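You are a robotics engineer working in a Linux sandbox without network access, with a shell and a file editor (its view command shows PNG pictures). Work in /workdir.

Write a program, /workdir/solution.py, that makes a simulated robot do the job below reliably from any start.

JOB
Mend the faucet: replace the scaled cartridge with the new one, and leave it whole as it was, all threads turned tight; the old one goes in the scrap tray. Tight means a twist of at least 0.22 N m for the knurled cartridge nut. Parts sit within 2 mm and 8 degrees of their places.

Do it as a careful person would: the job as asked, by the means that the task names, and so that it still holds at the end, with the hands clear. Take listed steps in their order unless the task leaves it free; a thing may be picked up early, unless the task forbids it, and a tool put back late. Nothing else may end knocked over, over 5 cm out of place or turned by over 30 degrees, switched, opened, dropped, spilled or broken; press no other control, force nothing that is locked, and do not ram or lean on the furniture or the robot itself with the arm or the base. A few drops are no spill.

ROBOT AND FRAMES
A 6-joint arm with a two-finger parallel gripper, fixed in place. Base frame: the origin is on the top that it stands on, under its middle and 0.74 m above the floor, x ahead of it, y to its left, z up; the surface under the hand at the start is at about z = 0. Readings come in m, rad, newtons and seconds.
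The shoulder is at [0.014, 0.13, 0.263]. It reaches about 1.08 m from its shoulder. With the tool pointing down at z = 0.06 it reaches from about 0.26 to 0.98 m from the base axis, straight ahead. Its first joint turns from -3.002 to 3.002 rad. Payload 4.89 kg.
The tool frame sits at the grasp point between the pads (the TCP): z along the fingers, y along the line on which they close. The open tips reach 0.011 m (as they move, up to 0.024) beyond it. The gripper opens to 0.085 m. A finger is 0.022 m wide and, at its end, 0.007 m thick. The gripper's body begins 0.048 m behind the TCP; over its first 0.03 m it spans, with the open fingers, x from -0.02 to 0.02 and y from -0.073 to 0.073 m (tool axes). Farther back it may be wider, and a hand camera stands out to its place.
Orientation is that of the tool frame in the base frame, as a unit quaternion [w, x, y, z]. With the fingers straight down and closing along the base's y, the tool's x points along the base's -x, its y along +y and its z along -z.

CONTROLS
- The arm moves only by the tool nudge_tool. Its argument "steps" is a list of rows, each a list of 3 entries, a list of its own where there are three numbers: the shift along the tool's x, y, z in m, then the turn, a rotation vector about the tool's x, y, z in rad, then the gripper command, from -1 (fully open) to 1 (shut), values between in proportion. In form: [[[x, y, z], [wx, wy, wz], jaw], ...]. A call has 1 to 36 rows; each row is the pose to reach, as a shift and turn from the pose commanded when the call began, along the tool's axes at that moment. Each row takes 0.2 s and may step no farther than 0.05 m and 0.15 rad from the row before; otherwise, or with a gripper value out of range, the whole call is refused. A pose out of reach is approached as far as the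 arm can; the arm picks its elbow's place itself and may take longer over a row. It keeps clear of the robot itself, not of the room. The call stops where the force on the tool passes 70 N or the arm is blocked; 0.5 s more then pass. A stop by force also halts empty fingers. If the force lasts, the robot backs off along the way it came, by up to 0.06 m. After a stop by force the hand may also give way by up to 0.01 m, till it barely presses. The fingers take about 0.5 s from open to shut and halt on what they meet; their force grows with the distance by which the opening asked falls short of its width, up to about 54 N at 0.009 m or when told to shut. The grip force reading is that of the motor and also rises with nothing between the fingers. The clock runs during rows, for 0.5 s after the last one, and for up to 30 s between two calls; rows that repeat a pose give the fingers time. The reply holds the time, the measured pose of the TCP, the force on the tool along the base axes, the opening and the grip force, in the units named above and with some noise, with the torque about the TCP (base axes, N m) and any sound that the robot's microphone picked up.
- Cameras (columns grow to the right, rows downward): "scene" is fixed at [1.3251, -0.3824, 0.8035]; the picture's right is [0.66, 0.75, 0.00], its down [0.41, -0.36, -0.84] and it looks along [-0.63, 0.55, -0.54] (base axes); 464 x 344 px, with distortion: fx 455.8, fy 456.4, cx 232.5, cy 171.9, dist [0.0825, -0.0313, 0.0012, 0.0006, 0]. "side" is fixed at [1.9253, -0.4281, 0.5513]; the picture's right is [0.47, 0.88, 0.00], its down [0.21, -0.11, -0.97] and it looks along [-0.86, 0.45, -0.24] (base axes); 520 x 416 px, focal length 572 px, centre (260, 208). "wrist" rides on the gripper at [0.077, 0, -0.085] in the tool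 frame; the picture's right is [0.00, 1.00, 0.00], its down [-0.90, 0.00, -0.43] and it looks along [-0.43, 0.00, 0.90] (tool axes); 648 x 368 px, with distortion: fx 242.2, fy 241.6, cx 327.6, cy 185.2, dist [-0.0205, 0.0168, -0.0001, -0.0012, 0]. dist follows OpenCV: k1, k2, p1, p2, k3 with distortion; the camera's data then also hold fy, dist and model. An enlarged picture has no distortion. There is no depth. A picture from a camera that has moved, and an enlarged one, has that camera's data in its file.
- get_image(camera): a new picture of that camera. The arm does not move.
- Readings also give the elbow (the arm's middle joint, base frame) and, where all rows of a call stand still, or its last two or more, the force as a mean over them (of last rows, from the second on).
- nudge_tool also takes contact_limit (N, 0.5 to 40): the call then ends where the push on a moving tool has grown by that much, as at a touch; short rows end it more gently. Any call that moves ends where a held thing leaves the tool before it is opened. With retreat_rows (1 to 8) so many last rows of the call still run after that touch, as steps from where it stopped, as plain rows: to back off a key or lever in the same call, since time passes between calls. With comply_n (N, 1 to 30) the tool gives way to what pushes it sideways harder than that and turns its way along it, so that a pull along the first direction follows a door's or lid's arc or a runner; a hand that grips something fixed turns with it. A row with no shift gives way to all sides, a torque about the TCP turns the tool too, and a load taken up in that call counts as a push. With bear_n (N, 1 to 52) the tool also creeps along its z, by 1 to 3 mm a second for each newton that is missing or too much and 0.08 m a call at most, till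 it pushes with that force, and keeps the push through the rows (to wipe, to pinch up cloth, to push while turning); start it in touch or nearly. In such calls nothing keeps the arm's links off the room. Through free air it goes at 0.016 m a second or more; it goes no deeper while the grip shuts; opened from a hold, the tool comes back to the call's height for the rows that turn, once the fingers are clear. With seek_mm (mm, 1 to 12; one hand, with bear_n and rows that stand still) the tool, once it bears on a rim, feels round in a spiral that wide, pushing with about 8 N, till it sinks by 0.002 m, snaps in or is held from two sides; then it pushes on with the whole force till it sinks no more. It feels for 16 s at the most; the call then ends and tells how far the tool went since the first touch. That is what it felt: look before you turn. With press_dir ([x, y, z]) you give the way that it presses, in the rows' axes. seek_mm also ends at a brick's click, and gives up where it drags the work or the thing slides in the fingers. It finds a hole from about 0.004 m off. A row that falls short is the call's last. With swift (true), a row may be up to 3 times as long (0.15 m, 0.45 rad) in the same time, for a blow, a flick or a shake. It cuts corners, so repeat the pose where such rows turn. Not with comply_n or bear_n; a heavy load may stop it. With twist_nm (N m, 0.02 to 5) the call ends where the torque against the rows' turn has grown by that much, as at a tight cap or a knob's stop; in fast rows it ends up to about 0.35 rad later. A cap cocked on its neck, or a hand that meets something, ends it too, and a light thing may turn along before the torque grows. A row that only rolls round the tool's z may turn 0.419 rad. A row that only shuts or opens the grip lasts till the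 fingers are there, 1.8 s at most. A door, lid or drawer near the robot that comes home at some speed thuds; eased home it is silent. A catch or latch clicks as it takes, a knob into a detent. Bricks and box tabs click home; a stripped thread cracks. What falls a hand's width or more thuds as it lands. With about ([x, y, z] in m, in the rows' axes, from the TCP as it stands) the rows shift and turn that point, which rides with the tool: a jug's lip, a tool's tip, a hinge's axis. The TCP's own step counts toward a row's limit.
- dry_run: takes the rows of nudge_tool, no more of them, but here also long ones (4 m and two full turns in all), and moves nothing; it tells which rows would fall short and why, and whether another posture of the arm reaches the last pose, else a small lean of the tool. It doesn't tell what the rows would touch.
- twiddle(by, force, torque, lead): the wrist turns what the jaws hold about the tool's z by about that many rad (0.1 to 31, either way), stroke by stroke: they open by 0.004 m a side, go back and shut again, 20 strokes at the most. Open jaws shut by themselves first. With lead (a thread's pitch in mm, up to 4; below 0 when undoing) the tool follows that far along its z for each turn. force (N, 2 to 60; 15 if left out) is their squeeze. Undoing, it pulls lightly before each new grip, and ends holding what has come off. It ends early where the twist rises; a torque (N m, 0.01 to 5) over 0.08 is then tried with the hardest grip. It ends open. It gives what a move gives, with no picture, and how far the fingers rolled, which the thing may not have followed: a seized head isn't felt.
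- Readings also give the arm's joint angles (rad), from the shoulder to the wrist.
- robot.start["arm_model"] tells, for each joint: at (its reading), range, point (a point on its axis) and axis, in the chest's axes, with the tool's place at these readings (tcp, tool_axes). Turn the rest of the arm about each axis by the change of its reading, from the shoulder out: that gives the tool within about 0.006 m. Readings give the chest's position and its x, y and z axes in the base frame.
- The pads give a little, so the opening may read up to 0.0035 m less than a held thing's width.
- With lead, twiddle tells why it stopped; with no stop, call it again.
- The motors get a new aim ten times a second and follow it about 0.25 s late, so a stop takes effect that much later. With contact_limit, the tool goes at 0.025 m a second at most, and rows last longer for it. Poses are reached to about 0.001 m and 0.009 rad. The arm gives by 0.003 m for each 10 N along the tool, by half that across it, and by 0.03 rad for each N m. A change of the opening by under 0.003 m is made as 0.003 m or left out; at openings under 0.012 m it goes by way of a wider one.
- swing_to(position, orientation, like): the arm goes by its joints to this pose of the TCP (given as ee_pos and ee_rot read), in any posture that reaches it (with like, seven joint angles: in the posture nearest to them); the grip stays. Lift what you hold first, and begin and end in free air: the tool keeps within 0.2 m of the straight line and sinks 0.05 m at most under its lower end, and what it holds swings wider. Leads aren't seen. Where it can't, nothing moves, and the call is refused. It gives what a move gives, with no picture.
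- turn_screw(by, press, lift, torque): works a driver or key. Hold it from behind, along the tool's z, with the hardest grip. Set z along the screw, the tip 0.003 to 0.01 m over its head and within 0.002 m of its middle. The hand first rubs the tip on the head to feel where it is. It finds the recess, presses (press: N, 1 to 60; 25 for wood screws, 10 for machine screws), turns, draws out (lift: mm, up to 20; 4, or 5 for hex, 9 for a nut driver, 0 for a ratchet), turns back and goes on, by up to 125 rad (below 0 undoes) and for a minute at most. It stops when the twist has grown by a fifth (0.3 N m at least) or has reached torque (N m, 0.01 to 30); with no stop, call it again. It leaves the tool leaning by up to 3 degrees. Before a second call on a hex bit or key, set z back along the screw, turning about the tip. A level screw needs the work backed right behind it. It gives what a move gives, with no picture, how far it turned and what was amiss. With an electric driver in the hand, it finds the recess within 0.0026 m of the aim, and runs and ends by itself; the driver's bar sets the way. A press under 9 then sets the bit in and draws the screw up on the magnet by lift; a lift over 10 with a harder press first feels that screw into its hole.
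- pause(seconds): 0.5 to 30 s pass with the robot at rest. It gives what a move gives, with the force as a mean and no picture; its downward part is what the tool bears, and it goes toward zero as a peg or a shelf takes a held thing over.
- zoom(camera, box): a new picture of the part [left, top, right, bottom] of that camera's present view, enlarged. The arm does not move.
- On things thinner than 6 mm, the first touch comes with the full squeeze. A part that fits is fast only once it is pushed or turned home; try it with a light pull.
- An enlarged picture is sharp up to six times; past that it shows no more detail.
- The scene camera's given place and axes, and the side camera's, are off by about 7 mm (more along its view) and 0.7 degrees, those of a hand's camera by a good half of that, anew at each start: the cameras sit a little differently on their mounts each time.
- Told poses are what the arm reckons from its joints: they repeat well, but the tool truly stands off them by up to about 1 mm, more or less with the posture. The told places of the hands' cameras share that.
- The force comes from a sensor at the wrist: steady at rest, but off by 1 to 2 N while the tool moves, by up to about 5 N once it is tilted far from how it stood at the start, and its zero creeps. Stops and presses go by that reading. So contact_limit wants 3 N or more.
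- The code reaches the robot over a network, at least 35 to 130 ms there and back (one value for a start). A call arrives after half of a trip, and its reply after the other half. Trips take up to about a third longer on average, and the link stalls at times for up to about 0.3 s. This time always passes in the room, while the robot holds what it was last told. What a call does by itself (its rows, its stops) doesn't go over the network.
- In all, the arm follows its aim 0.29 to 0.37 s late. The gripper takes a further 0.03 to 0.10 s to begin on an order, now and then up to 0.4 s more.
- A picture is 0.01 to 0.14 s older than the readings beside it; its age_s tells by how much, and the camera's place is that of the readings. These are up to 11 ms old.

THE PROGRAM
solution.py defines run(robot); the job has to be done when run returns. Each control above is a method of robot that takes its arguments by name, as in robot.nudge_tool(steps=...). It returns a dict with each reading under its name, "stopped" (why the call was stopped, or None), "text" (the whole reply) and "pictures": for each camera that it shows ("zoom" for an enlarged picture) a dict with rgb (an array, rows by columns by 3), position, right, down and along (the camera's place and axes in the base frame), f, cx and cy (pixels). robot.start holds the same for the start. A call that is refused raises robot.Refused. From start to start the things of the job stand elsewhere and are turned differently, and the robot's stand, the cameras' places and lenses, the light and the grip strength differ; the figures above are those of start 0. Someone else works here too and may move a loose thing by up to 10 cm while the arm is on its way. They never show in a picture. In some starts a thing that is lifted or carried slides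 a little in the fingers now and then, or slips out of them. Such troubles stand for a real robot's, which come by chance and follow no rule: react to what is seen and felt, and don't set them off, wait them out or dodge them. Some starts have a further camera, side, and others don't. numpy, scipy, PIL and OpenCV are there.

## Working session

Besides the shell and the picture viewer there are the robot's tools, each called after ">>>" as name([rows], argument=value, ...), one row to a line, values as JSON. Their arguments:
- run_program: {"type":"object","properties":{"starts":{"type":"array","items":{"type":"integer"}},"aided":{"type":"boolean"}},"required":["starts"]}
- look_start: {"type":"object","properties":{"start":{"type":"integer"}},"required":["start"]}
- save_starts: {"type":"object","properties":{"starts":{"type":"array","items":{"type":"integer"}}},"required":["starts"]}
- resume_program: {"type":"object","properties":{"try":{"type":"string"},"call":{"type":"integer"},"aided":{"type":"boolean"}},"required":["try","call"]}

Start 0 reads:
time_s: 0.0
ee_pos: [0.422, 0.2714, 0.3535]
ee_rot: [0.001, 0.0, 1.0, 0.0]
ft_force: [-0.1, 0.1, 0.0]
ft_torque: [0.0, -0.01, 0.01]
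finger_gap: 0.0851
grip_force: 0.0
joint angles: [0.344, -0.117, 0.0, 1.92, 1.803, 1.571, 0.344]
elbow: [0.0109, -0.01, 0.6848]
chest position: [0.0001, -0.0001, 0.2631]
chest axes: [[1.0, 0.0, 0.0], [0.0, 1.0, 0.0], [0.0, 0.0, 1.0]]
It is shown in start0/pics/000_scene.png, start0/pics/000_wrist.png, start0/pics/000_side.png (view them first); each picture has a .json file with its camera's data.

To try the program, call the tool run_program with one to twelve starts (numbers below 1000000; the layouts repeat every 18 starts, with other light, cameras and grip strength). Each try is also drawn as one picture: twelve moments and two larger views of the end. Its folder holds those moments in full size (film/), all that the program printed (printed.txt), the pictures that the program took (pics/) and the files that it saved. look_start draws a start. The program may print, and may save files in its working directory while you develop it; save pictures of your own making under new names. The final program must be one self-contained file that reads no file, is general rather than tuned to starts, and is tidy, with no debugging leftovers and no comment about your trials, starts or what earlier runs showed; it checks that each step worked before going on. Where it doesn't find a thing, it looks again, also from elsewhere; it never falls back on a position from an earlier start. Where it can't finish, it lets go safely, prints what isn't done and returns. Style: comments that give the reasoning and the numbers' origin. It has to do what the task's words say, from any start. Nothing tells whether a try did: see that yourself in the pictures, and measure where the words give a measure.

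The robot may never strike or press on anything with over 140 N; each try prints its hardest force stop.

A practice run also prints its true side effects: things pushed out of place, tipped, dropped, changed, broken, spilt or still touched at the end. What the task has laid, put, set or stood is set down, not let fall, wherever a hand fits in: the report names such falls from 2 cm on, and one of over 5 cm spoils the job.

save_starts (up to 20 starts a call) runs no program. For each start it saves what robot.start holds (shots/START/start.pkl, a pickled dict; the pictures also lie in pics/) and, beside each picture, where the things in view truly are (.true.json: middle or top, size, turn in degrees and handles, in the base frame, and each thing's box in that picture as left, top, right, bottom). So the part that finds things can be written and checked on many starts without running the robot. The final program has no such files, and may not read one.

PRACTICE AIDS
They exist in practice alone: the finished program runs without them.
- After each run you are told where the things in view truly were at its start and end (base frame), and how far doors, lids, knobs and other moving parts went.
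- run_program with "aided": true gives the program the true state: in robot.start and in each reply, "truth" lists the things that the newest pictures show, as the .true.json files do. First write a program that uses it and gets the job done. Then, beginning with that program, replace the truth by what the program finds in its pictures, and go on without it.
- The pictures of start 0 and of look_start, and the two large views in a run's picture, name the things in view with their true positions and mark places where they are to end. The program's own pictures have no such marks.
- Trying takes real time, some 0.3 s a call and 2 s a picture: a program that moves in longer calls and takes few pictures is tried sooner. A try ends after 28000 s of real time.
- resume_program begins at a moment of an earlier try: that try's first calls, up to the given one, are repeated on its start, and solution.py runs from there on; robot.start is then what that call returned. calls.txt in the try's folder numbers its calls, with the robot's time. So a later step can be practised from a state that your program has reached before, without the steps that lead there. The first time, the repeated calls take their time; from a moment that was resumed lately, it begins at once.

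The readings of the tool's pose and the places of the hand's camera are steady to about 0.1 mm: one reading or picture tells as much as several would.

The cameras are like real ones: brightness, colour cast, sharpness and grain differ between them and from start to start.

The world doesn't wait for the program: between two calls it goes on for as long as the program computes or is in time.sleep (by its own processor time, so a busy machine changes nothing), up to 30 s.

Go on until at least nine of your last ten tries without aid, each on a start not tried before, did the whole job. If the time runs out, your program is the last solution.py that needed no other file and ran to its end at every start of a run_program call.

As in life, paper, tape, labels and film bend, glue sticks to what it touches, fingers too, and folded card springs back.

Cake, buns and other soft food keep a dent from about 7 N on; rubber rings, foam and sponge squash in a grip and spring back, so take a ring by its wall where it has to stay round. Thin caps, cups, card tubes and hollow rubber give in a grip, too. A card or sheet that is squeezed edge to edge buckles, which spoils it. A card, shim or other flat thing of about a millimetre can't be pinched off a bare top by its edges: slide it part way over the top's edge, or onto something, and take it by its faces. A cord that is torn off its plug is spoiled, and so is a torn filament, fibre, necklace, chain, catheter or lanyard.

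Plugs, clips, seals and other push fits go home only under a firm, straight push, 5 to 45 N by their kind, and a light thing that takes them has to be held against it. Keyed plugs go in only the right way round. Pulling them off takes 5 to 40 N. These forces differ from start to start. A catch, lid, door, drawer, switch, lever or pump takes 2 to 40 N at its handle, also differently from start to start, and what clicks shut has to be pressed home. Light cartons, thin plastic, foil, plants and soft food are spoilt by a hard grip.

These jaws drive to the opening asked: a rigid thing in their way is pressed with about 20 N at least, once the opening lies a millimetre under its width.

```bash
cd /workdir; ls -laR . | head -50; cat start0/pics/*.json; nproc; python3 -V; pip list 2>/dev/null
```

```text
.:
total 16
drwxr-xr-x  4 agent agent 4096 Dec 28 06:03 .
drwxr-xr-x 22 root  root  4096 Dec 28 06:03 ..
drwxr-xr-x  2 agent agent 4096 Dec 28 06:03 pics
drwxr-xr-x  3 agent agent 4096 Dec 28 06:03 start0

./pics:
total 8
drwxr-xr-x 2 agent agent 4096 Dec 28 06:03 .
drwxr-xr-x 4 agent agent 4096 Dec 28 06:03 ..

./start0:
total 12
drwxr-xr-x 3 agent agent 4096 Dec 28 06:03 .
drwxr-xr-x 4 agent agent 4096 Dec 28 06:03 ..
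drwxr-xr-x 2 agent agent 4096 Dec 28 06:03 pics

./start0/pics:
total 928
drwxr-xr-x 2 agent agent   4096 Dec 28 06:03 .
drwxr-xr-x 3 agent agent   4096 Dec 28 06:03 ..
-rw-r--r-- 1 agent agent    275 Jan  1  1970 000_scene.json
-rw-r--r-- 1 agent agent 268125 Jan  1  1970 000_scene.png
-rw-r--r-- 1 agent agent    197 Jan  1  1970 000_side.json
-rw-r--r-- 1 agent agent 360623 Jan  1  1970 000_side.png
-rw-r--r-- 1 agent agent    275 Jan  1  1970 000_wrist.json
-rw-r--r-- 1 agent agent 291593 Jan  1  1970 000_wrist.png
{"position": [1.3251, -0.3824, 0.8035], "right": [0.6588, 0.7523, 0.0], "down": [0.409, -0.3581, -0.8393], "along": [-0.6315, 0.5529, -0.5436], "f": 455.8, "cx": 232.5, "cy": 171.9, "fy": 456.4, "dist": [0.0825, -0.0313, 0.0012, 0.0006, 0], "model": "radial", "age_s": 0.033}{"position": [1.9253, -0.4281, 0.5513], "right": [0.4668, 0.8844, 0.0], "down": [0.2144, -0.1132, -0.9702], "along": [-0.858, 0.4529, -0.2424], "f": 571.5, "cx": 260.0, "cy": 208.0, "age_s": 0.054}{"position": [0.3451, 0.2718, 0.4375], "right": [0.0011, 1.0, -0.001], "down": [0.9021, -0.0005, 0.4315], "along": [0.4315, -0.0013, -0.9021], "f": 242.2, "cx": 327.6, "cy": 185.2, "fy": 241.6, "dist": [-0.0205, 0.0168, -0.0001, -0.0012, 0], "model": "radial", "age_s": 0.03}2
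Python 3.13.15
```

View /workdir/start0/pics/000_scene.png

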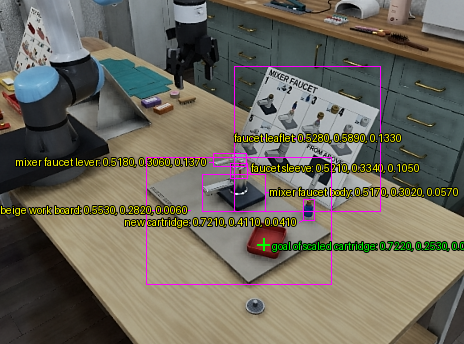

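View /workdir/start0/pics/000_wrist.png

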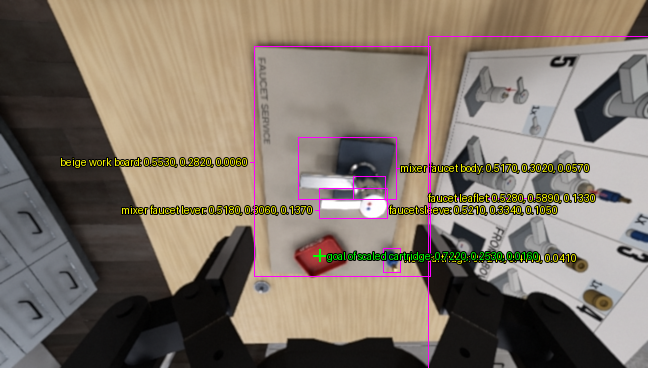

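View /workdir/start0/pics/000_side.png

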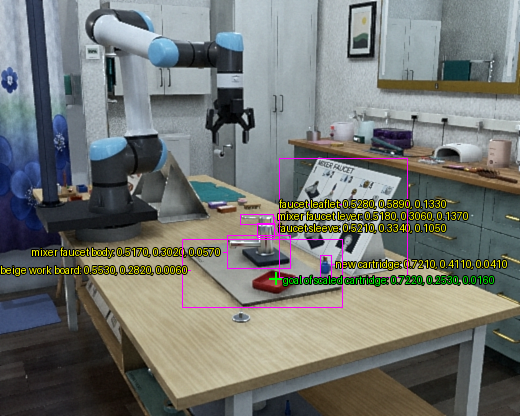

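>>> save_starts(starts=[0,1,2,3,4,5,6,7,8,9,10,11,12,13,14,15,16,17])

```text
shots/0: start.pkl, pics/000_scene.true.json, pics/000_wrist.true.json, pics/000_side.true.json
shots/1: start.pkl, pics/000_scene.true.json, pics/000_wrist.true.json, pics/000_side.true.json
shots/2: start.pkl, pics/000_scene.true.json, pics/000_wrist.true.json, pics/000_side.true.json
shots/3: start.pkl, pics/000_scene.true.json, pics/000_wrist.true.json, pics/000_side.true.json
shots/4: start.pkl, pics/000_scene.true.json, pics/000_wrist.true.json, pics/000_side.true.json
shots/5: start.pkl, pics/000_scene.true.json, pics/000_wrist.true.json, pics/000_side.true.json
shots/6: start.pkl, pics/000_scene.true.json, pics/000_wrist.true.json, pics/000_side.true.json
shots/7: start.pkl, pics/000_scene.true.json, pics/000_wrist.true.json, pics/000_side.true.json
shots/8: start.pkl, pics/000_scene.true.json, pics/000_wrist.true.json, pics/000_side.true.json
shots/9: start.pkl, pics/000_scene.true.json, pics/000_wrist.true.json, pics/000_side.true.json
shots/10: start.pkl, pics/000_scene.true.json, pics/000_wrist.true.json, pics/000_side.true.json
shots/11: start.pkl, pics/000_scene.true.json, pics/000_wrist.true.json, pics/000_side.true.json
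shots/12: start.pkl, pics/000_scene.true.json, pics/000_wrist.true.json, pics/000_side.true.json
shots/13: start.pkl, pics/000_scene.true.json, pics/000_wrist.true.json, pics/000_side.true.json
shots/14: start.pkl, pics/000_scene.true.json, pics/000_wrist.true.json, pics/000_side.true.json
shots/15: start.pkl, pics/000_scene.true.json, pics/000_wrist.true.json, pics/000_side.true.json
shots/16: start.pkl, pics/000_scene.true.json, pics/000_wrist.true.json, pics/000_side.true.json
shots/17: start.pkl, pics/000_scene.true.json, pics/000_wrist.true.json, pics/000_side.true.json
```

```bash
cd /workdir; ls -R shots | head -40; cat shots/0/pics/*.true.json; python3 -c "
import pickle
s=pickle.load(open('shots/0/start.pkl','rb'))
for k,v in s.items():
    if k!='pictures': print(k,':',v)
print({k:{a:(b if a!='rgb' else b.shape) for a,b in v.items()} for k,v in s['pictures'].items()})
"; python3 -c "import cv2,scipy,numpy;print(cv2.__version__,scipy.__version__,numpy.__version__)"; free -g
```

```text
shots:
0
1
10
11
12
13
14
15
16
17
2
3
4
5
6
7
8
9

shots/0:
pics
start.pkl

shots/0/pics:
000_scene.json
000_scene.png
000_scene.true.json
000_side.json
000_side.png
000_side.true.json
000_wrist.json
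000_wrist.png
000_wrist.true.json

shots/1:
pics
start.pkl

shots/1/pics:
{"time_s": 0.0, "things": [{"name": "mixer faucet body", "centre": [0.517, 0.302, 0.057], "size": [0.13, 0.165, 0.09], "yaw": -6.0, "tilt": 0, "foot_top_z": [0.012, 0.102], "box": [202, 174, 265, 211]}, {"name": "new cartridge", "centre": [0.721, 0.411, 0.041], "size": [0.028, 0.025, 0.058], "yaw": 87.0, "tilt": 0, "foot_top_z": [0.012, 0.07], "box": [303, 199, 314, 220]}, {"name": "faucet sleeve", "centre": [0.521, 0.334, 0.105], "size": [0.046, 0.047, 0.033], "yaw": -6.0, "tilt": 0, "foot_top_z": [0.088, 0.121], "box": [230, 163, 247, 178]}, {"name": "mixer faucet lever", "centre": [0.518, 0.306, 0.137], "size": [0.042, 0.099, 0.026], "yaw": -6.0, "tilt": 0, "foot_top_z": [0.124, 0.15], "box": [213, 153, 246, 166]}, {"name": "mixer scrap", "top": [0.722, 0.253, 0.016], "size": [0.094, 0.074], "yaw": -60.0}, {"name": "beige work board", "centre": [0.553, 0.282, 0.006], "size": [0.48, 0.28, 0.012], "yaw": -3.0, "tilt": 0, "foot_top_z": [0.0, 0.012], "box": [146, 157, 331, 284]}, {"name": "faucet leaflet", "centre": [0.528, 0.589, 0.133], "size": [0.42, 0.193, 0.265], "yaw": -1.0, "tilt": 0, "foot_top_z": [0.0, 0.265], "box": [234, 66, 380, 211]}]}{"time_s": 0.0, "things": [{"name": "mixer faucet body", "centre": [0.517, 0.302, 0.057], "size": [0.13, 0.165, 0.09], "yaw": -6.0, "tilt": 0, "foot_top_z": [0.012, 0.102], "box": [227, 235, 290, 268]}, {"name": "new cartridge", "centre": [0.721, 0.411, 0.041], "size": [0.028, 0.025, 0.058], "yaw": 87.0, "tilt": 0, "foot_top_z": [0.012, 0.07], "box": [320, 255, 331, 278]}, {"name": "faucet sleeve", "centre": [0.521, 0.334, 0.105], "size": [0.046, 0.047, 0.033], "yaw": -6.0, "tilt": 0, "foot_top_z": [0.088, 0.121], "box": [257, 223, 274, 237]}, {"name": "mixer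 faucet lever", "centre": [0.518, 0.306, 0.137], "size": [0.042, 0.099, 0.026], "yaw": -6.0, "tilt": 0, "foot_top_z": [0.124, 0.15], "box": [240, 214, 273, 224]}, {"name": "mixer scrap", "top": [0.722, 0.253, 0.016], "size": [0.094, 0.074], "yaw": -60.0}, {"name": "beige work board", "centre": [0.553, 0.282, 0.006], "size": [0.48, 0.28, 0.012], "yaw": -3.0, "tilt": 0, "foot_top_z": [0.0, 0.012], "box": [182, 239, 342, 307]}, {"name": "faucet leaflet", "centre": [0.528, 0.589, 0.133], "size": [0.42, 0.193, 0.265], "yaw": -1.0, "tilt": 0, "foot_top_z": [0.0, 0.265], "box": [279, 158, 407, 277]}]}{"time_s": 0.0, "things": [{"name": "mixer faucet body", "centre": [0.517, 0.302, 0.057], "size": [0.13, 0.165, 0.09], "yaw": -6.0, "tilt": 0, "foot_top_z": [0.012, 0.102], "box": [298, 137, 396, 199]}, {"name": "new cartridge", "centre": [0.721, 0.411, 0.041], "size": [0.028, 0.025, 0.058], "yaw": 87.0, "tilt": 0, "foot_top_z": [0.012, 0.07], "box": [383, 248, 400, 272]}, {"name": "faucet sleeve", "centre": [0.521, 0.334, 0.105], "size": [0.046, 0.047, 0.033], "yaw": -6.0, "tilt": 0, "foot_top_z": [0.088, 0.121], "box": [353, 176, 385, 199]}, {"name": "mixer faucet lever", "centre": [0.518, 0.306, 0.137], "size": [0.042, 0.099, 0.026], "yaw": -6.0, "tilt": 0, "foot_top_z": [0.124, 0.15], "box": [319, 188, 387, 218]}, {"name": "mixer scrap", "top": [0.722, 0.253, 0.016], "size": [0.094, 0.074], "yaw": -60.0}, {"name": "beige work board", "centre": [0.553, 0.282, 0.006], "size": [0.48, 0.28, 0.012], "yaw": -3.0, "tilt": 0, "foot_top_z": [0.0, 0.012], "box": [254, 46, 430, 276]}, {"name": "faucet leaflet", "centre": [0.528, 0.589, 0.133], "size": [0.42, 0.193, 0.265], "yaw": -1.0, "tilt": 0, "foot_top_z": [0.0, 0.265], "box": [428, 36, 668, 368]}]}stopped : None
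text : time_s: 0.0
ee_pos: [0.422, 0.2714, 0.3535]
ee_rot: [0.001, 0.0, 1.0, 0.0]
ft_force: [-0.1, 0.1, 0.0]
ft_torque: [0.0, -0.01, 0.01]
finger_gap: 0.0851
grip_force: 0.0
joint angles: [0.344, -0.117, 0.0, 1.92, 1.803, 1.571, 0.344]
elbow: [0.0109, -0.01, 0.6848]
chest position: [0.0001, -0.0001, 0.2631]
chest axes: [[1.0, 0.0, 0.0], [0.0, 1.0, 0.0], [0.0, 0.0, 1.0]]
time_s : 0.0
ee_pos : [0.422, 0.2714, 0.3535]
ee_rot : [0.001, 0.0, 1.0, 0.0]
ft_force : [-0.1, 0.1, 0.0]
ft_torque : [0.0, -0.01, 0.01]
finger_gap : 0.0851
grip_force : 0.0
joint angles : [0.344, -0.117, 0.0, 1.92, 1.803, 1.571, 0.344]
elbow : [0.0109, -0.01, 0.6848]
chest position : [0.0001, -0.0001, 0.2631]
chest axes : [[1.0, 0.0, 0.0], [0.0, 1.0, 0.0], [0.0, 0.0, 1.0]]
arm_model : {'at': [0.34296, -0.11781, 0.0, 1.91934, 1.80275, 1.57115, 0.34348], 'range': [[-2.96706, 2.96706], [-1.65806, 1.95477], [0.0, 0.0], [0.03491, 2.86234], [-1.15192, 4.76475], [-2.96706, 2.96706], [-3.05433, 3.05433]], 'point': [[0.06, 0.0, 0.0], [0.0136, 0.13, 0.0], [0.0136, 0.13, 0.0], [0.0106, -0.0102, 0.4221], [0.37, 0.1181, 0.3324], [0.3273, 0.2377, 0.3324], [0.4216, 0.2714, 0.2325]], 'axis': [[0.0, 0.0, 1.0], [-0.3363, 0.9418, 0.0], [0.0, 0.0, 0.0], [-0.3363, 0.9418, 0.0], [0.3363, -0.9418, 0.0], [-0.9418, -0.3363, -0.0012], [0.0012, 0.0001, -1.0]], 'slides': [False, False, False, False, False, False, False], 'tcp': [0.4218, 0.2714, 0.0905], 'tool_axes': [[-1.0, 0.0005, -0.0012], [0.0005, 1.0, 0.0001], [0.0012, 0.0001, -1.0]]}
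{'scene': {'position': array([ 1.3251, -0.3824,  0.8035]), 'right': array([0.6588, 0.7523, 0.    ]), 'down': array([ 0.409 , -0.3581, -0.8393]), 'along': array([-0.6315,  0.5529, -0.5436]), 'f': 455.8, 'cx': 232.5, 'cy': 171.9, 'fy': 456.4, 'dist': array([ 0.0825, -0.0313,  0.0012,  0.0006,  0.    ]), 'model': 'radial', 'age_s': 0.033, 'rgb': (344, 464, 3)}, 'wrist': {'position': array([0.3451, 0.2718, 0.4375]), 'right': array([ 0.0011,  1.    , -0.001 ]), 'down': array([ 9.021e-01, -5.000e-04,  4.315e-01]), 'along': array([ 0.4315, -0.0013, -0.9021]), 'f': 242.2, 'cx': 327.6, 'cy': 185.2, 'fy': 241.6, 'dist': array([-0.0205,  0.0168, -0.0001, -0.0012,  0.    ]), 'model': 'radial', 'age_s': 0.03, 'rgb': (368, 648, 3)}, 'side': {'position': array([ 1.9253, -0.4281,  0.5513]), 'right': array([0.4668, 0.8844, 0.    ]), 'down': array([ 0.2144, -0.1132, -0.9702]), 'along': array([-0.858 ,  0.4529, -0.2424]), 'f': 571.5, 'cx': 260.0, 'cy': 208.0, 'age_s': 0.054, 'rgb': (416, 520, 3)}}
4.12.0 1.16.1 2.3.5
               total        used        free      shared  buff/cache   available
Mem:               3           0           3           0           0           3
Swap:              0           0           0
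```

```bash
cd /workdir; mkdir -p tools view; cat > tools/sum.py <<'E'
import pickle,json,glob,numpy as np
from PIL import Image
for i in range(18):
    s=pickle.load(open(f'shots/{i}/start.pkl','rb'))
    print(i,s['ee_pos'],s['ee_rot'],list(s['pictures']), s['joint angles'],s['chest position'], np.round(s['pictures']['scene']['position'],2), s['pictures']['wrist']['f'], s['pictures']['wrist']['rgb'].shape)
    th={}
    for f in glob.glob(f'shots/{i}/pics/*.true.json'):
        for t in json.load(open(f))['things']: th[t['name']]=t
    for n,t in sorted(th.items()): print('    ',n,t.get('centre',t.get('top')),t['size'],t['yaw'])
for cam in ['wrist','scene']:
    ims=[Image.fromarray(pickle.load(open(f'shots/{i}/start.pkl','rb'))['pictures'][cam]['rgb']) for i in range(18)]
    w,h=ims[0].size
    for k in range(2):
        M=Image.new('RGB',(w*3,h*3))
        for j in range(9): M.paste(ims[k*9+j],((j%3)*w,(j//3)*h))
        M.save(f'view/{cam}{k}.png')
E
python3 tools/sum.py
```

```text
0 [0.422, 0.2714, 0.3535] [0.001, 0.0, 1.0, 0.0] ['scene', 'wrist', 'side'] [0.344, -0.117, 0.0, 1.92, 1.803, 1.571, 0.344] [0.0001, -0.0001, 0.2631] [ 1.33 -0.38  0.8 ] 242.2 (368, 648, 3)
     beige work board [0.553, 0.282, 0.006] [0.48, 0.28, 0.012] -3.0
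     faucet leaflet [0.528, 0.589, 0.133] [0.42, 0.193, 0.265] -1.0
     faucet sleeve [0.521, 0.334, 0.105] [0.046, 0.047, 0.033] -6.0
     mixer faucet body [0.517, 0.302, 0.057] [0.13, 0.165, 0.09] -6.0
     mixer faucet lever [0.518, 0.306, 0.137] [0.042, 0.099, 0.026] -6.0
     mixer scrap [0.722, 0.253, 0.016] [0.094, 0.074] -60.0
     new cartridge [0.721, 0.411, 0.041] [0.028, 0.025, 0.058] 87.0
1 [0.5835, 0.1772, 0.3311] [0.0, 0.0, 1.0, 0.0] ['scene', 'wrist', 'side'] [0.082, 0.141, 0.0, 1.716, 1.857, 1.571, 0.082] [0.0002, -0.0, 0.263] [ 1.06 -0.03  0.67] 242.2 (368, 648, 3)
     beige work board [0.464, 0.282, 0.006] [0.48, 0.28, 0.012] 0.0
     faucet sleeve [0.472, 0.24, 0.105] [0.046, 0.047, 0.033] -9.0
     mesh strainer [0.84, 0.1, 0.01] [0.042, 0.042, 0.019] -9.0
     mixer faucet body [0.467, 0.208, 0.057] [0.13, 0.165, 0.09] -9.0
     mixer faucet lever [0.468, 0.212, 0.137] [0.042, 0.099, 0.026] -9.0
     mixer scrap [0.443, 0.376, 0.016] [0.094, 0.074] -61.0
     new cartridge [0.64, 0.343, 0.041] [0.028, 0.025, 0.058] -143.0
     scrap tray [0.443, 0.376, 0.023] [0.1, 0.08, 0.022] -61.0
2 [0.5374, 0.0302, 0.3412] [0.0, 0.0, 1.0, 0.0] ['scene', 'wrist', 'side'] [-0.22, -0.044, 0.0, 1.885, 1.841, 1.571, -0.22] [-0.0, -0.0002, 0.263] [ 1.04 -0.06  0.75] 242.2 (368, 648, 3)
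     beige work board [0.457, 0.122, 0.006] [0.48, 0.28, 0.012] -16.0
     faucet sleeve [0.364, 0.152, 0.105] [0.046, 0.047, 0.033] 25.0
     mesh strainer [0.79, 0.0, 0.01] [0.042, 0.042, 0.019] -9.0
     mixer faucet body [0.378, 0.122, 0.057] [0.13, 0.165, 0.09] 25.0
     mixer faucet lever [0.376, 0.126, 0.137] [0.042, 0.099, 0.026] 25.0
     mixer scrap [0.617, 0.054, 0.016] [0.094, 0.074] 115.0
     new cartridge [0.616, 0.183, 0.041] [0.028, 0.025, 0.058] 104.0
     scrap tray [0.617, 0.054, 0.023] [0.1, 0.08, 0.022] 115.0
3 [0.4784, 0.1401, 0.3877] [-0.001, 0.0, 1.0, 0.0] ['scene', 'wrist', 'side'] [0.014, -0.161, 0.0, 1.866, 1.703, 1.571, 0.014] [-0.0, 0.0001, 0.2629] [ 1.28 -0.34  0.79] 242.2 (368, 648, 3)
     beige work board [0.437, 0.285, 0.006] [0.48, 0.28, 0.012] -2.0
     faucet sleeve [0.418, 0.318, 0.105] [0.046, 0.047, 0.033] -55.0
     mixer faucet body [0.391, 0.299, 0.057] [0.13, 0.165, 0.09] -55.0
     mixer faucet lever [0.394, 0.302, 0.137] [0.042, 0.099, 0.026] -55.0
     mixer scrap [0.6, 0.219, 0.016] [0.094, 0.074] -2.0
     new cartridge [0.644, 0.324, 0.041] [0.028, 0.025, 0.058] 168.0
     scrap tray [0.6, 0.219, 0.023] [0.1, 0.08, 0.022] -2.0
4 [0.442, 0.3009, 0.3363] [-0.001, 0.0, 1.0, 0.0] ['scene', 'wrist', 'side'] [0.387, -0.021, 0.0, 1.874, 1.852, 1.571, 0.389] [0.0, 0.0001, 0.2631] [ 1.37 -0.    0.93] 242.2 (368, 648, 3)
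     beige work board [0.451, 0.194, 0.006] [0.48, 0.28, 0.012] -13.0
     faucet leaflet [0.498, 0.519, 0.133] [0.42, 0.193, 0.265] 6.0
     faucet sleeve [0.412, 0.22, 0.105] [0.046, 0.047, 0.033] -9.0
     mixer faucet body [0.407, 0.187, 0.057] [0.13, 0.165, 0.09] -9.0
     mixer faucet lever [0.408, 0.192, 0.137] [0.042, 0.099, 0.026] -9.0
     mixer scrap [0.557, 0.132, 0.016] [0.094, 0.074] 4.0
     new cartridge [0.635, 0.197, 0.041] [0.028, 0.025, 0.058] 81.0
     scrap tray [0.557, 0.132, 0.023] [0.1, 0.08, 0.022] 4.0
5 [0.2845, 0.4992, 0.3623] [0.002, 0.0, 1.0, 0.001] ['scene', 'wrist', 'side'] [0.901, 0.11, 0.0, 1.67, 1.784, 1.573, 0.901] [0.0001, -0.0, 0.263] [ 1.64 -0.36  0.95] 242.2 (368, 648, 3)
     faucet leaflet [0.389, 0.536, 0.133] [0.42, 0.193, 0.265] 1.0
     faucet sleeve [0.422, 0.233, 0.105] [0.046, 0.047, 0.033] -49.0
     mixer faucet body [0.397, 0.212, 0.057] [0.13, 0.165, 0.09] -49.0
     mixer faucet lever [0.4, 0.215, 0.137] [0.042, 0.099, 0.026] -49.0
     mixer scrap [0.598, 0.286, 0.016] [0.094, 0.074] 3.0
     new cartridge [0.473, 0.383, 0.041] [0.028, 0.025, 0.058] -6.0
6 [0.4028, 0.3325, 0.3452] [0.0, 0.0, 1.0, 0.0] ['scene', 'wrist', 'side'] [0.485, -0.049, 0.0, 1.878, 1.829, 1.571, 0.485] [-0.0, -0.0002, 0.2629] [ 0.93 -0.22  0.79] 242.2 (368, 648, 3)
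     beige work board [0.461, 0.15, 0.006] [0.48, 0.28, 0.012] -8.0
     faucet leaflet [0.471, 0.473, 0.133] [0.42, 0.193, 0.265] 7.0
     faucet sleeve [0.385, 0.171, 0.105] [0.046, 0.047, 0.033] -4.0
     mixer faucet body [0.382, 0.138, 0.057] [0.13, 0.165, 0.09] -4.0
     mixer faucet lever [0.382, 0.143, 0.137] [0.042, 0.099, 0.026] -4.0
     mixer scrap [0.616, 0.068, 0.016] [0.094, 0.074] -8.0
     new cartridge [0.666, 0.202, 0.041] [0.028, 0.025, 0.058] 71.0
7 [0.4423, -0.0747, 0.3547] [0.0, 0.0, 1.0, 0.0] ['scene', 'wrist', 'side'] [-0.545, -0.284, 0.0, 2.044, 1.759, 1.571, -0.545] [0.0001, -0.0001, 0.263] [1.1  0.01 0.76] 242.2 (368, 648, 3)
     faucet sleeve [0.462, 0.305, 0.105] [0.046, 0.047, 0.033] 8.0
     mixer faucet body [0.466, 0.273, 0.057] [0.13, 0.165, 0.09] 8.0
     mixer faucet lever [0.466, 0.277, 0.137] [0.042, 0.099, 0.026] 8.0
     mixer scrap [0.67, 0.228, 0.016] [0.094, 0.074] 2.0
     new cartridge [0.594, 0.375, 0.041] [0.028, 0.025, 0.058] -91.0
8 [0.3381, 0.2891, 0.3321] [0.0, 0.0, 1.0, 0.0] ['scene', 'wrist', 'side'] [0.464, -0.239, 0.0, 2.073, 1.834, 1.571, 0.464] [0.0, -0.0, 0.2629] [ 0.85 -0.12  0.84] 242.2 (368, 648, 3)
     beige work board [0.446, 0.217, 0.006] [0.48, 0.28, 0.012] 1.0
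     faucet leaflet [0.377, 0.525, 0.133] [0.42, 0.193, 0.265] -10.0
     faucet sleeve [0.397, 0.254, 0.105] [0.046, 0.047, 0.033] 42.0
     mixer faucet body [0.418, 0.229, 0.057] [0.13, 0.165, 0.09] 42.0
     mixer faucet lever [0.416, 0.232, 0.137] [0.042, 0.099, 0.026] 42.0
     mixer scrap [0.651, 0.218, 0.016] [0.094, 0.074] -21.0
     new cartridge [0.556, 0.296, 0.041] [0.028, 0.025, 0.058] 173.0
     scrap tray [0.651, 0.218, 0.023] [0.1, 0.08, 0.022] -21.0
9 [0.5413, 0.0875, 0.3122] [0.0, 0.0, 1.0, 0.0] ['scene', 'wrist', 'side'] [-0.098, 0.005, 0.0, 1.915, 1.918, 1.571, -0.098] [-0.0001, 0.0001, 0.2629] [ 0.98 -0.24  0.65] 242.2 (368, 648, 3)
     beige work board [0.416, 0.177, 0.006] [0.48, 0.28, 0.012] -4.0
     faucet sleeve [0.414, 0.162, 0.105] [0.046, 0.047, 0.033] -18.0
     mesh strainer [0.74, 0.0, 0.01] [0.042, 0.042, 0.019] -9.0
     mixer faucet body [0.404, 0.131, 0.057] [0.13, 0.165, 0.09] -18.0
     mixer faucet lever [0.405, 0.135, 0.137] [0.042, 0.099, 0.026] -18.0
     mixer scrap [0.582, 0.272, 0.016] [0.094, 0.074] -141.0
     new cartridge [0.452, 0.303, 0.041] [0.028, 0.025, 0.058] 91.0
     scrap tray [0.582, 0.272, 0.023] [0.1, 0.08, 0.022] -141.0
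10 [0.0395, -0.4594, 0.3965] [0.001, 0.0, 1.0, 0.001] ['scene', 'wrist', 'side'] [-1.911, -0.115, 0.0, 1.805, 1.686, 1.569, -1.913] [-0.0, -0.0002, 0.263] [0.46 0.11 0.83] 242.2 (368, 648, 3)
     faucet leaflet [0.018, -0.488, 0.133] [0.42, 0.193, 0.265] 95.0
     faucet sleeve [0.308, -0.532, 0.105] [0.046, 0.047, 0.033] 107.0
     mixer faucet body [0.339, -0.522, 0.057] [0.13, 0.165, 0.09] 107.0
     mixer faucet lever [0.335, -0.524, 0.137] [0.042, 0.099, 0.026] 107.0
     mixer scrap [0.434, -0.295, 0.016] [0.094, 0.074] 83.0
     new cartridge [0.314, -0.226, 0.041] [0.028, 0.025, 0.058] -114.0
11 [0.3631, 0.3431, 0.3032] [0.0, 0.001, 1.0, 0.0] ['scene', 'wrist', 'side'] [0.55, -0.065, 0.0, 2.005, 1.941, 1.571, 0.552] [0.0, -0.0, 0.2631] [ 0.85 -0.09  0.84] 242.2 (368, 648, 3)
     beige work board [0.463, 0.263, 0.006] [0.48, 0.28, 0.012] 9.0
     faucet leaflet [0.474, 0.598, 0.133] [0.42, 0.193, 0.265] -1.0
     faucet sleeve [0.43, 0.308, 0.105] [0.046, 0.047, 0.033] 3.0
     mixer faucet body [0.431, 0.275, 0.057] [0.13, 0.165, 0.09] 3.0
     mixer faucet lever [0.431, 0.279, 0.137] [0.042, 0.099, 0.026] 3.0
     mixer scrap [0.635, 0.228, 0.016] [0.094, 0.074] 9.0
     new cartridge [0.624, 0.336, 0.041] [0.028, 0.025, 0.058] -123.0
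     scrap tray [0.635, 0.228, 0.023] [0.1, 0.08, 0.022] 9.0
12 [0.4015, -0.273, 0.3353] [0.0, 0.001, 1.0, 0.0] ['scene', 'wrist', 'side'] [-0.986, -0.145, 0.0, 1.99, 1.847, 1.571, -0.984] [-0.0, -0.0, 0.2628] [ 0.53 -1.11  0.59] 242.2 (368, 648, 3)
     beige work board [0.307, -0.431, 0.006] [0.48, 0.28, 0.012] 104.0
     faucet sleeve [0.293, -0.511, 0.105] [0.046, 0.047, 0.033] 116.0
     mesh strainer [0.45, -0.11, 0.01] [0.042, 0.042, 0.019] 81.0
     mixer faucet body [0.322, -0.496, 0.057] [0.13, 0.165, 0.09] 116.0
     mixer faucet lever [0.318, -0.498, 0.137] [0.042, 0.099, 0.026] 116.0
     mixer scrap [0.326, -0.256, 0.016] [0.094, 0.074] 104.0
     new cartridge [0.188, -0.375, 0.041] [0.028, 0.025, 0.058] -43.0
     scrap tray [0.326, -0.256, 0.023] [0.1, 0.08, 0.022] 104.0
13 [0.351, 0.283, 0.3753] [-0.001, 0.0, 1.0, 0.0] ['scene', 'wrist', 'side'] [0.435, -0.248, 0.0, 1.967, 1.717, 1.571, 0.435] [0.0, -0.0001, 0.2631] [ 1.36 -0.19  0.73] 242.2 (368, 648, 3)
     beige work board [0.453, 0.284, 0.006] [0.48, 0.28, 0.012] 0.0
     faucet leaflet [0.427, 0.585, 0.133] [0.42, 0.193, 0.265] 8.0
     faucet sleeve [0.389, 0.304, 0.105] [0.046, 0.047, 0.033] -16.0
     mixer faucet body [0.38, 0.273, 0.057] [0.13, 0.165, 0.09] -16.0
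     mixer faucet lever [0.381, 0.277, 0.137] [0.042, 0.099, 0.026] -16.0
     mixer scrap [0.654, 0.304, 0.016] [0.094, 0.074] 175.0
     new cartridge [0.519, 0.423, 0.041] [0.028, 0.025, 0.058] 43.0
14 [0.6213, 0.1204, 0.3531] [0.0, 0.0, 1.0, 0.0] ['scene', 'wrist', 'side'] [-0.024, 0.178, 0.0, 1.614, 1.792, 1.571, -0.024] [0.0001, -0.0001, 0.2629] [-0.06 -0.95  0.85] 242.2 (368, 648, 3)
     balm tin [0.605, 0.185, 0.01] [0.041, 0.041, 0.019] 90.0
     faucet sleeve [0.293, -0.462, 0.105] [0.046, 0.047, 0.033] -99.0
     gift box leaflet [0.301, 0.25, 0.133] [0.42, 0.193, 0.265] 90.0
     lavender soap [0.49, 0.185, 0.011] [0.072, 0.044, 0.021] 175.0
     mixer faucet body [0.261, -0.457, 0.057] [0.13, 0.165, 0.09] -99.0
     mixer faucet lever [0.265, -0.458, 0.137] [0.042, 0.099, 0.026] -99.0
     mixer scrap [0.304, -0.707, 0.016] [0.094, 0.074] 173.0
     nail brush [0.61, 0.105, 0.011] [0.07, 0.03, 0.021] 170.0
     new cartridge [0.378, -0.489, 0.041] [0.028, 0.025, 0.058] 89.0
     salts carton [0.495, 0.105, 0.01] [0.07, 0.04, 0.02] -175.0Traceback (most recent call last):
  File "/workdir/tools/sum.py", line 9, in <module>
    for n,t in sorted(th.items()): print('    ',n,t.get('centre',t.get('top')),t['size'],t['yaw'])
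                                                                               ~^^^^^^^^
KeyError: 'size'
```

```bash
cd /workdir; sed -i "s/t\['size'\],t\['yaw'\]/t.get('size'),t.get('yaw')/" tools/sum.py; python3 tools/sum.py | sed -n '/^14 /,$p'
```

```text
14 [0.6213, 0.1204, 0.3531] [0.0, 0.0, 1.0, 0.0] ['scene', 'wrist', 'side'] [-0.024, 0.178, 0.0, 1.614, 1.792, 1.571, -0.024] [0.0001, -0.0001, 0.2629] [-0.06 -0.95  0.85] 242.2 (368, 648, 3)
     balm tin [0.605, 0.185, 0.01] [0.041, 0.041, 0.019] 90.0
     faucet sleeve [0.293, -0.462, 0.105] [0.046, 0.047, 0.033] -99.0
     gift box leaflet [0.301, 0.25, 0.133] [0.42, 0.193, 0.265] 90.0
     lavender soap [0.49, 0.185, 0.011] [0.072, 0.044, 0.021] 175.0
     mixer faucet body [0.261, -0.457, 0.057] [0.13, 0.165, 0.09] -99.0
     mixer faucet lever [0.265, -0.458, 0.137] [0.042, 0.099, 0.026] -99.0
     mixer scrap [0.304, -0.707, 0.016] [0.094, 0.074] 173.0
     nail brush [0.61, 0.105, 0.011] [0.07, 0.03, 0.021] 170.0
     new cartridge [0.378, -0.489, 0.041] [0.028, 0.025, 0.058] 89.0
     salts carton [0.495, 0.105, 0.01] [0.07, 0.04, 0.02] -175.0
     teal gift box front wall [0.56, 0.336, 0.002] None None
     teal gift box inner wall [0.56, 0.279, 0.002] None None
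     teal gift box left front ear [0.453, 0.336, 0.002] None None
     teal gift box right front ear [0.667, 0.336, 0.002] None None
     teal gift box wall top [0.56, 0.307, 0.002] None None
15 [0.6133, 0.0343, 0.3534] [0.001, 0.0, 1.0, 0.0] ['scene', 'wrist', 'side'] [-0.183, 0.133, 0.0, 1.669, 1.801, 1.571, -0.183] [0.0, -0.0, 0.2629] [-0.03 -1.26  1.17] 242.2 (368, 648, 3)
     balm tin [0.605, 0.185, 0.01] [0.041, 0.041, 0.019] 90.0
     faucet sleeve [0.221, -0.486, 0.105] [0.046, 0.047, 0.033] -64.0
     lavender soap [0.49, 0.185, 0.011] [0.072, 0.044, 0.021] 175.0
     mixer faucet body [0.192, -0.5, 0.057] [0.13, 0.165, 0.09] -64.0
     mixer faucet lever [0.196, -0.498, 0.137] [0.042, 0.099, 0.026] -64.0
     mixer scrap [0.236, -0.753, 0.016] [0.094, 0.074] 44.0
     nail brush [0.61, 0.105, 0.011] [0.07, 0.03, 0.021] 170.0
     new cartridge [0.293, -0.65, 0.041] [0.028, 0.025, 0.058] -152.0
     salts carton [0.495, 0.105, 0.01] [0.07, 0.04, 0.02] -175.0
     teal gift box inner wall [0.56, 0.279, 0.002] None None
     teal gift box wall top [0.56, 0.307, 0.002] None None
16 [0.1791, 0.3952, 0.377] [-0.001, -0.002, 1.0, 0.0] ['scene', 'wrist', 'side'] [0.946, -0.23, 0.0, 1.95, 1.717, 1.569, 0.942] [-0.0002, 0.0001, 0.2631] [ 1.09 -0.18  1.07] 242.2 (368, 648, 3)
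     faucet leaflet [0.32, 0.529, 0.133] [0.42, 0.193, 0.265] 4.0
     faucet sleeve [0.321, 0.246, 0.105] [0.046, 0.047, 0.033] 7.0
     mixer faucet body [0.324, 0.214, 0.057] [0.13, 0.165, 0.09] 7.0
     mixer faucet lever [0.324, 0.218, 0.137] [0.042, 0.099, 0.026] 7.0
     mixer scrap [0.574, 0.192, 0.016] [0.094, 0.074] 178.0
     new cartridge [0.638, 0.286, 0.041] [0.028, 0.025, 0.058] -94.0
17 [0.5442, 0.0478, 0.3811] [-0.001, 0.0, 1.0, 0.0] ['scene', 'wrist', 'side'] [-0.182, -0.044, 0.0, 1.78, 1.735, 1.571, -0.182] [-0.0001, 0.0001, 0.263] [ 0.92 -0.22  0.71] 242.2 (368, 648, 3)
     beige work board [0.391, 0.218, 0.006] [0.48, 0.28, 0.012] -2.0
     faucet sleeve [0.364, 0.171, 0.105] [0.046, 0.047, 0.033] -33.0
     mesh strainer [0.74, 0.05, 0.01] [0.042, 0.042, 0.019] -9.0
     mixer faucet body [0.346, 0.143, 0.057] [0.13, 0.165, 0.09] -33.0
     mixer faucet lever [0.349, 0.147, 0.137] [0.042, 0.099, 0.026] -33.0
     mixer scrap [0.596, 0.223, 0.016] [0.094, 0.074] -92.0
     new cartridge [0.457, 0.394, 0.023] [0.028, 0.025, 0.058] 176.0
     scrap tray [0.596, 0.223, 0.023] [0.1, 0.08, 0.022] -92.0
```

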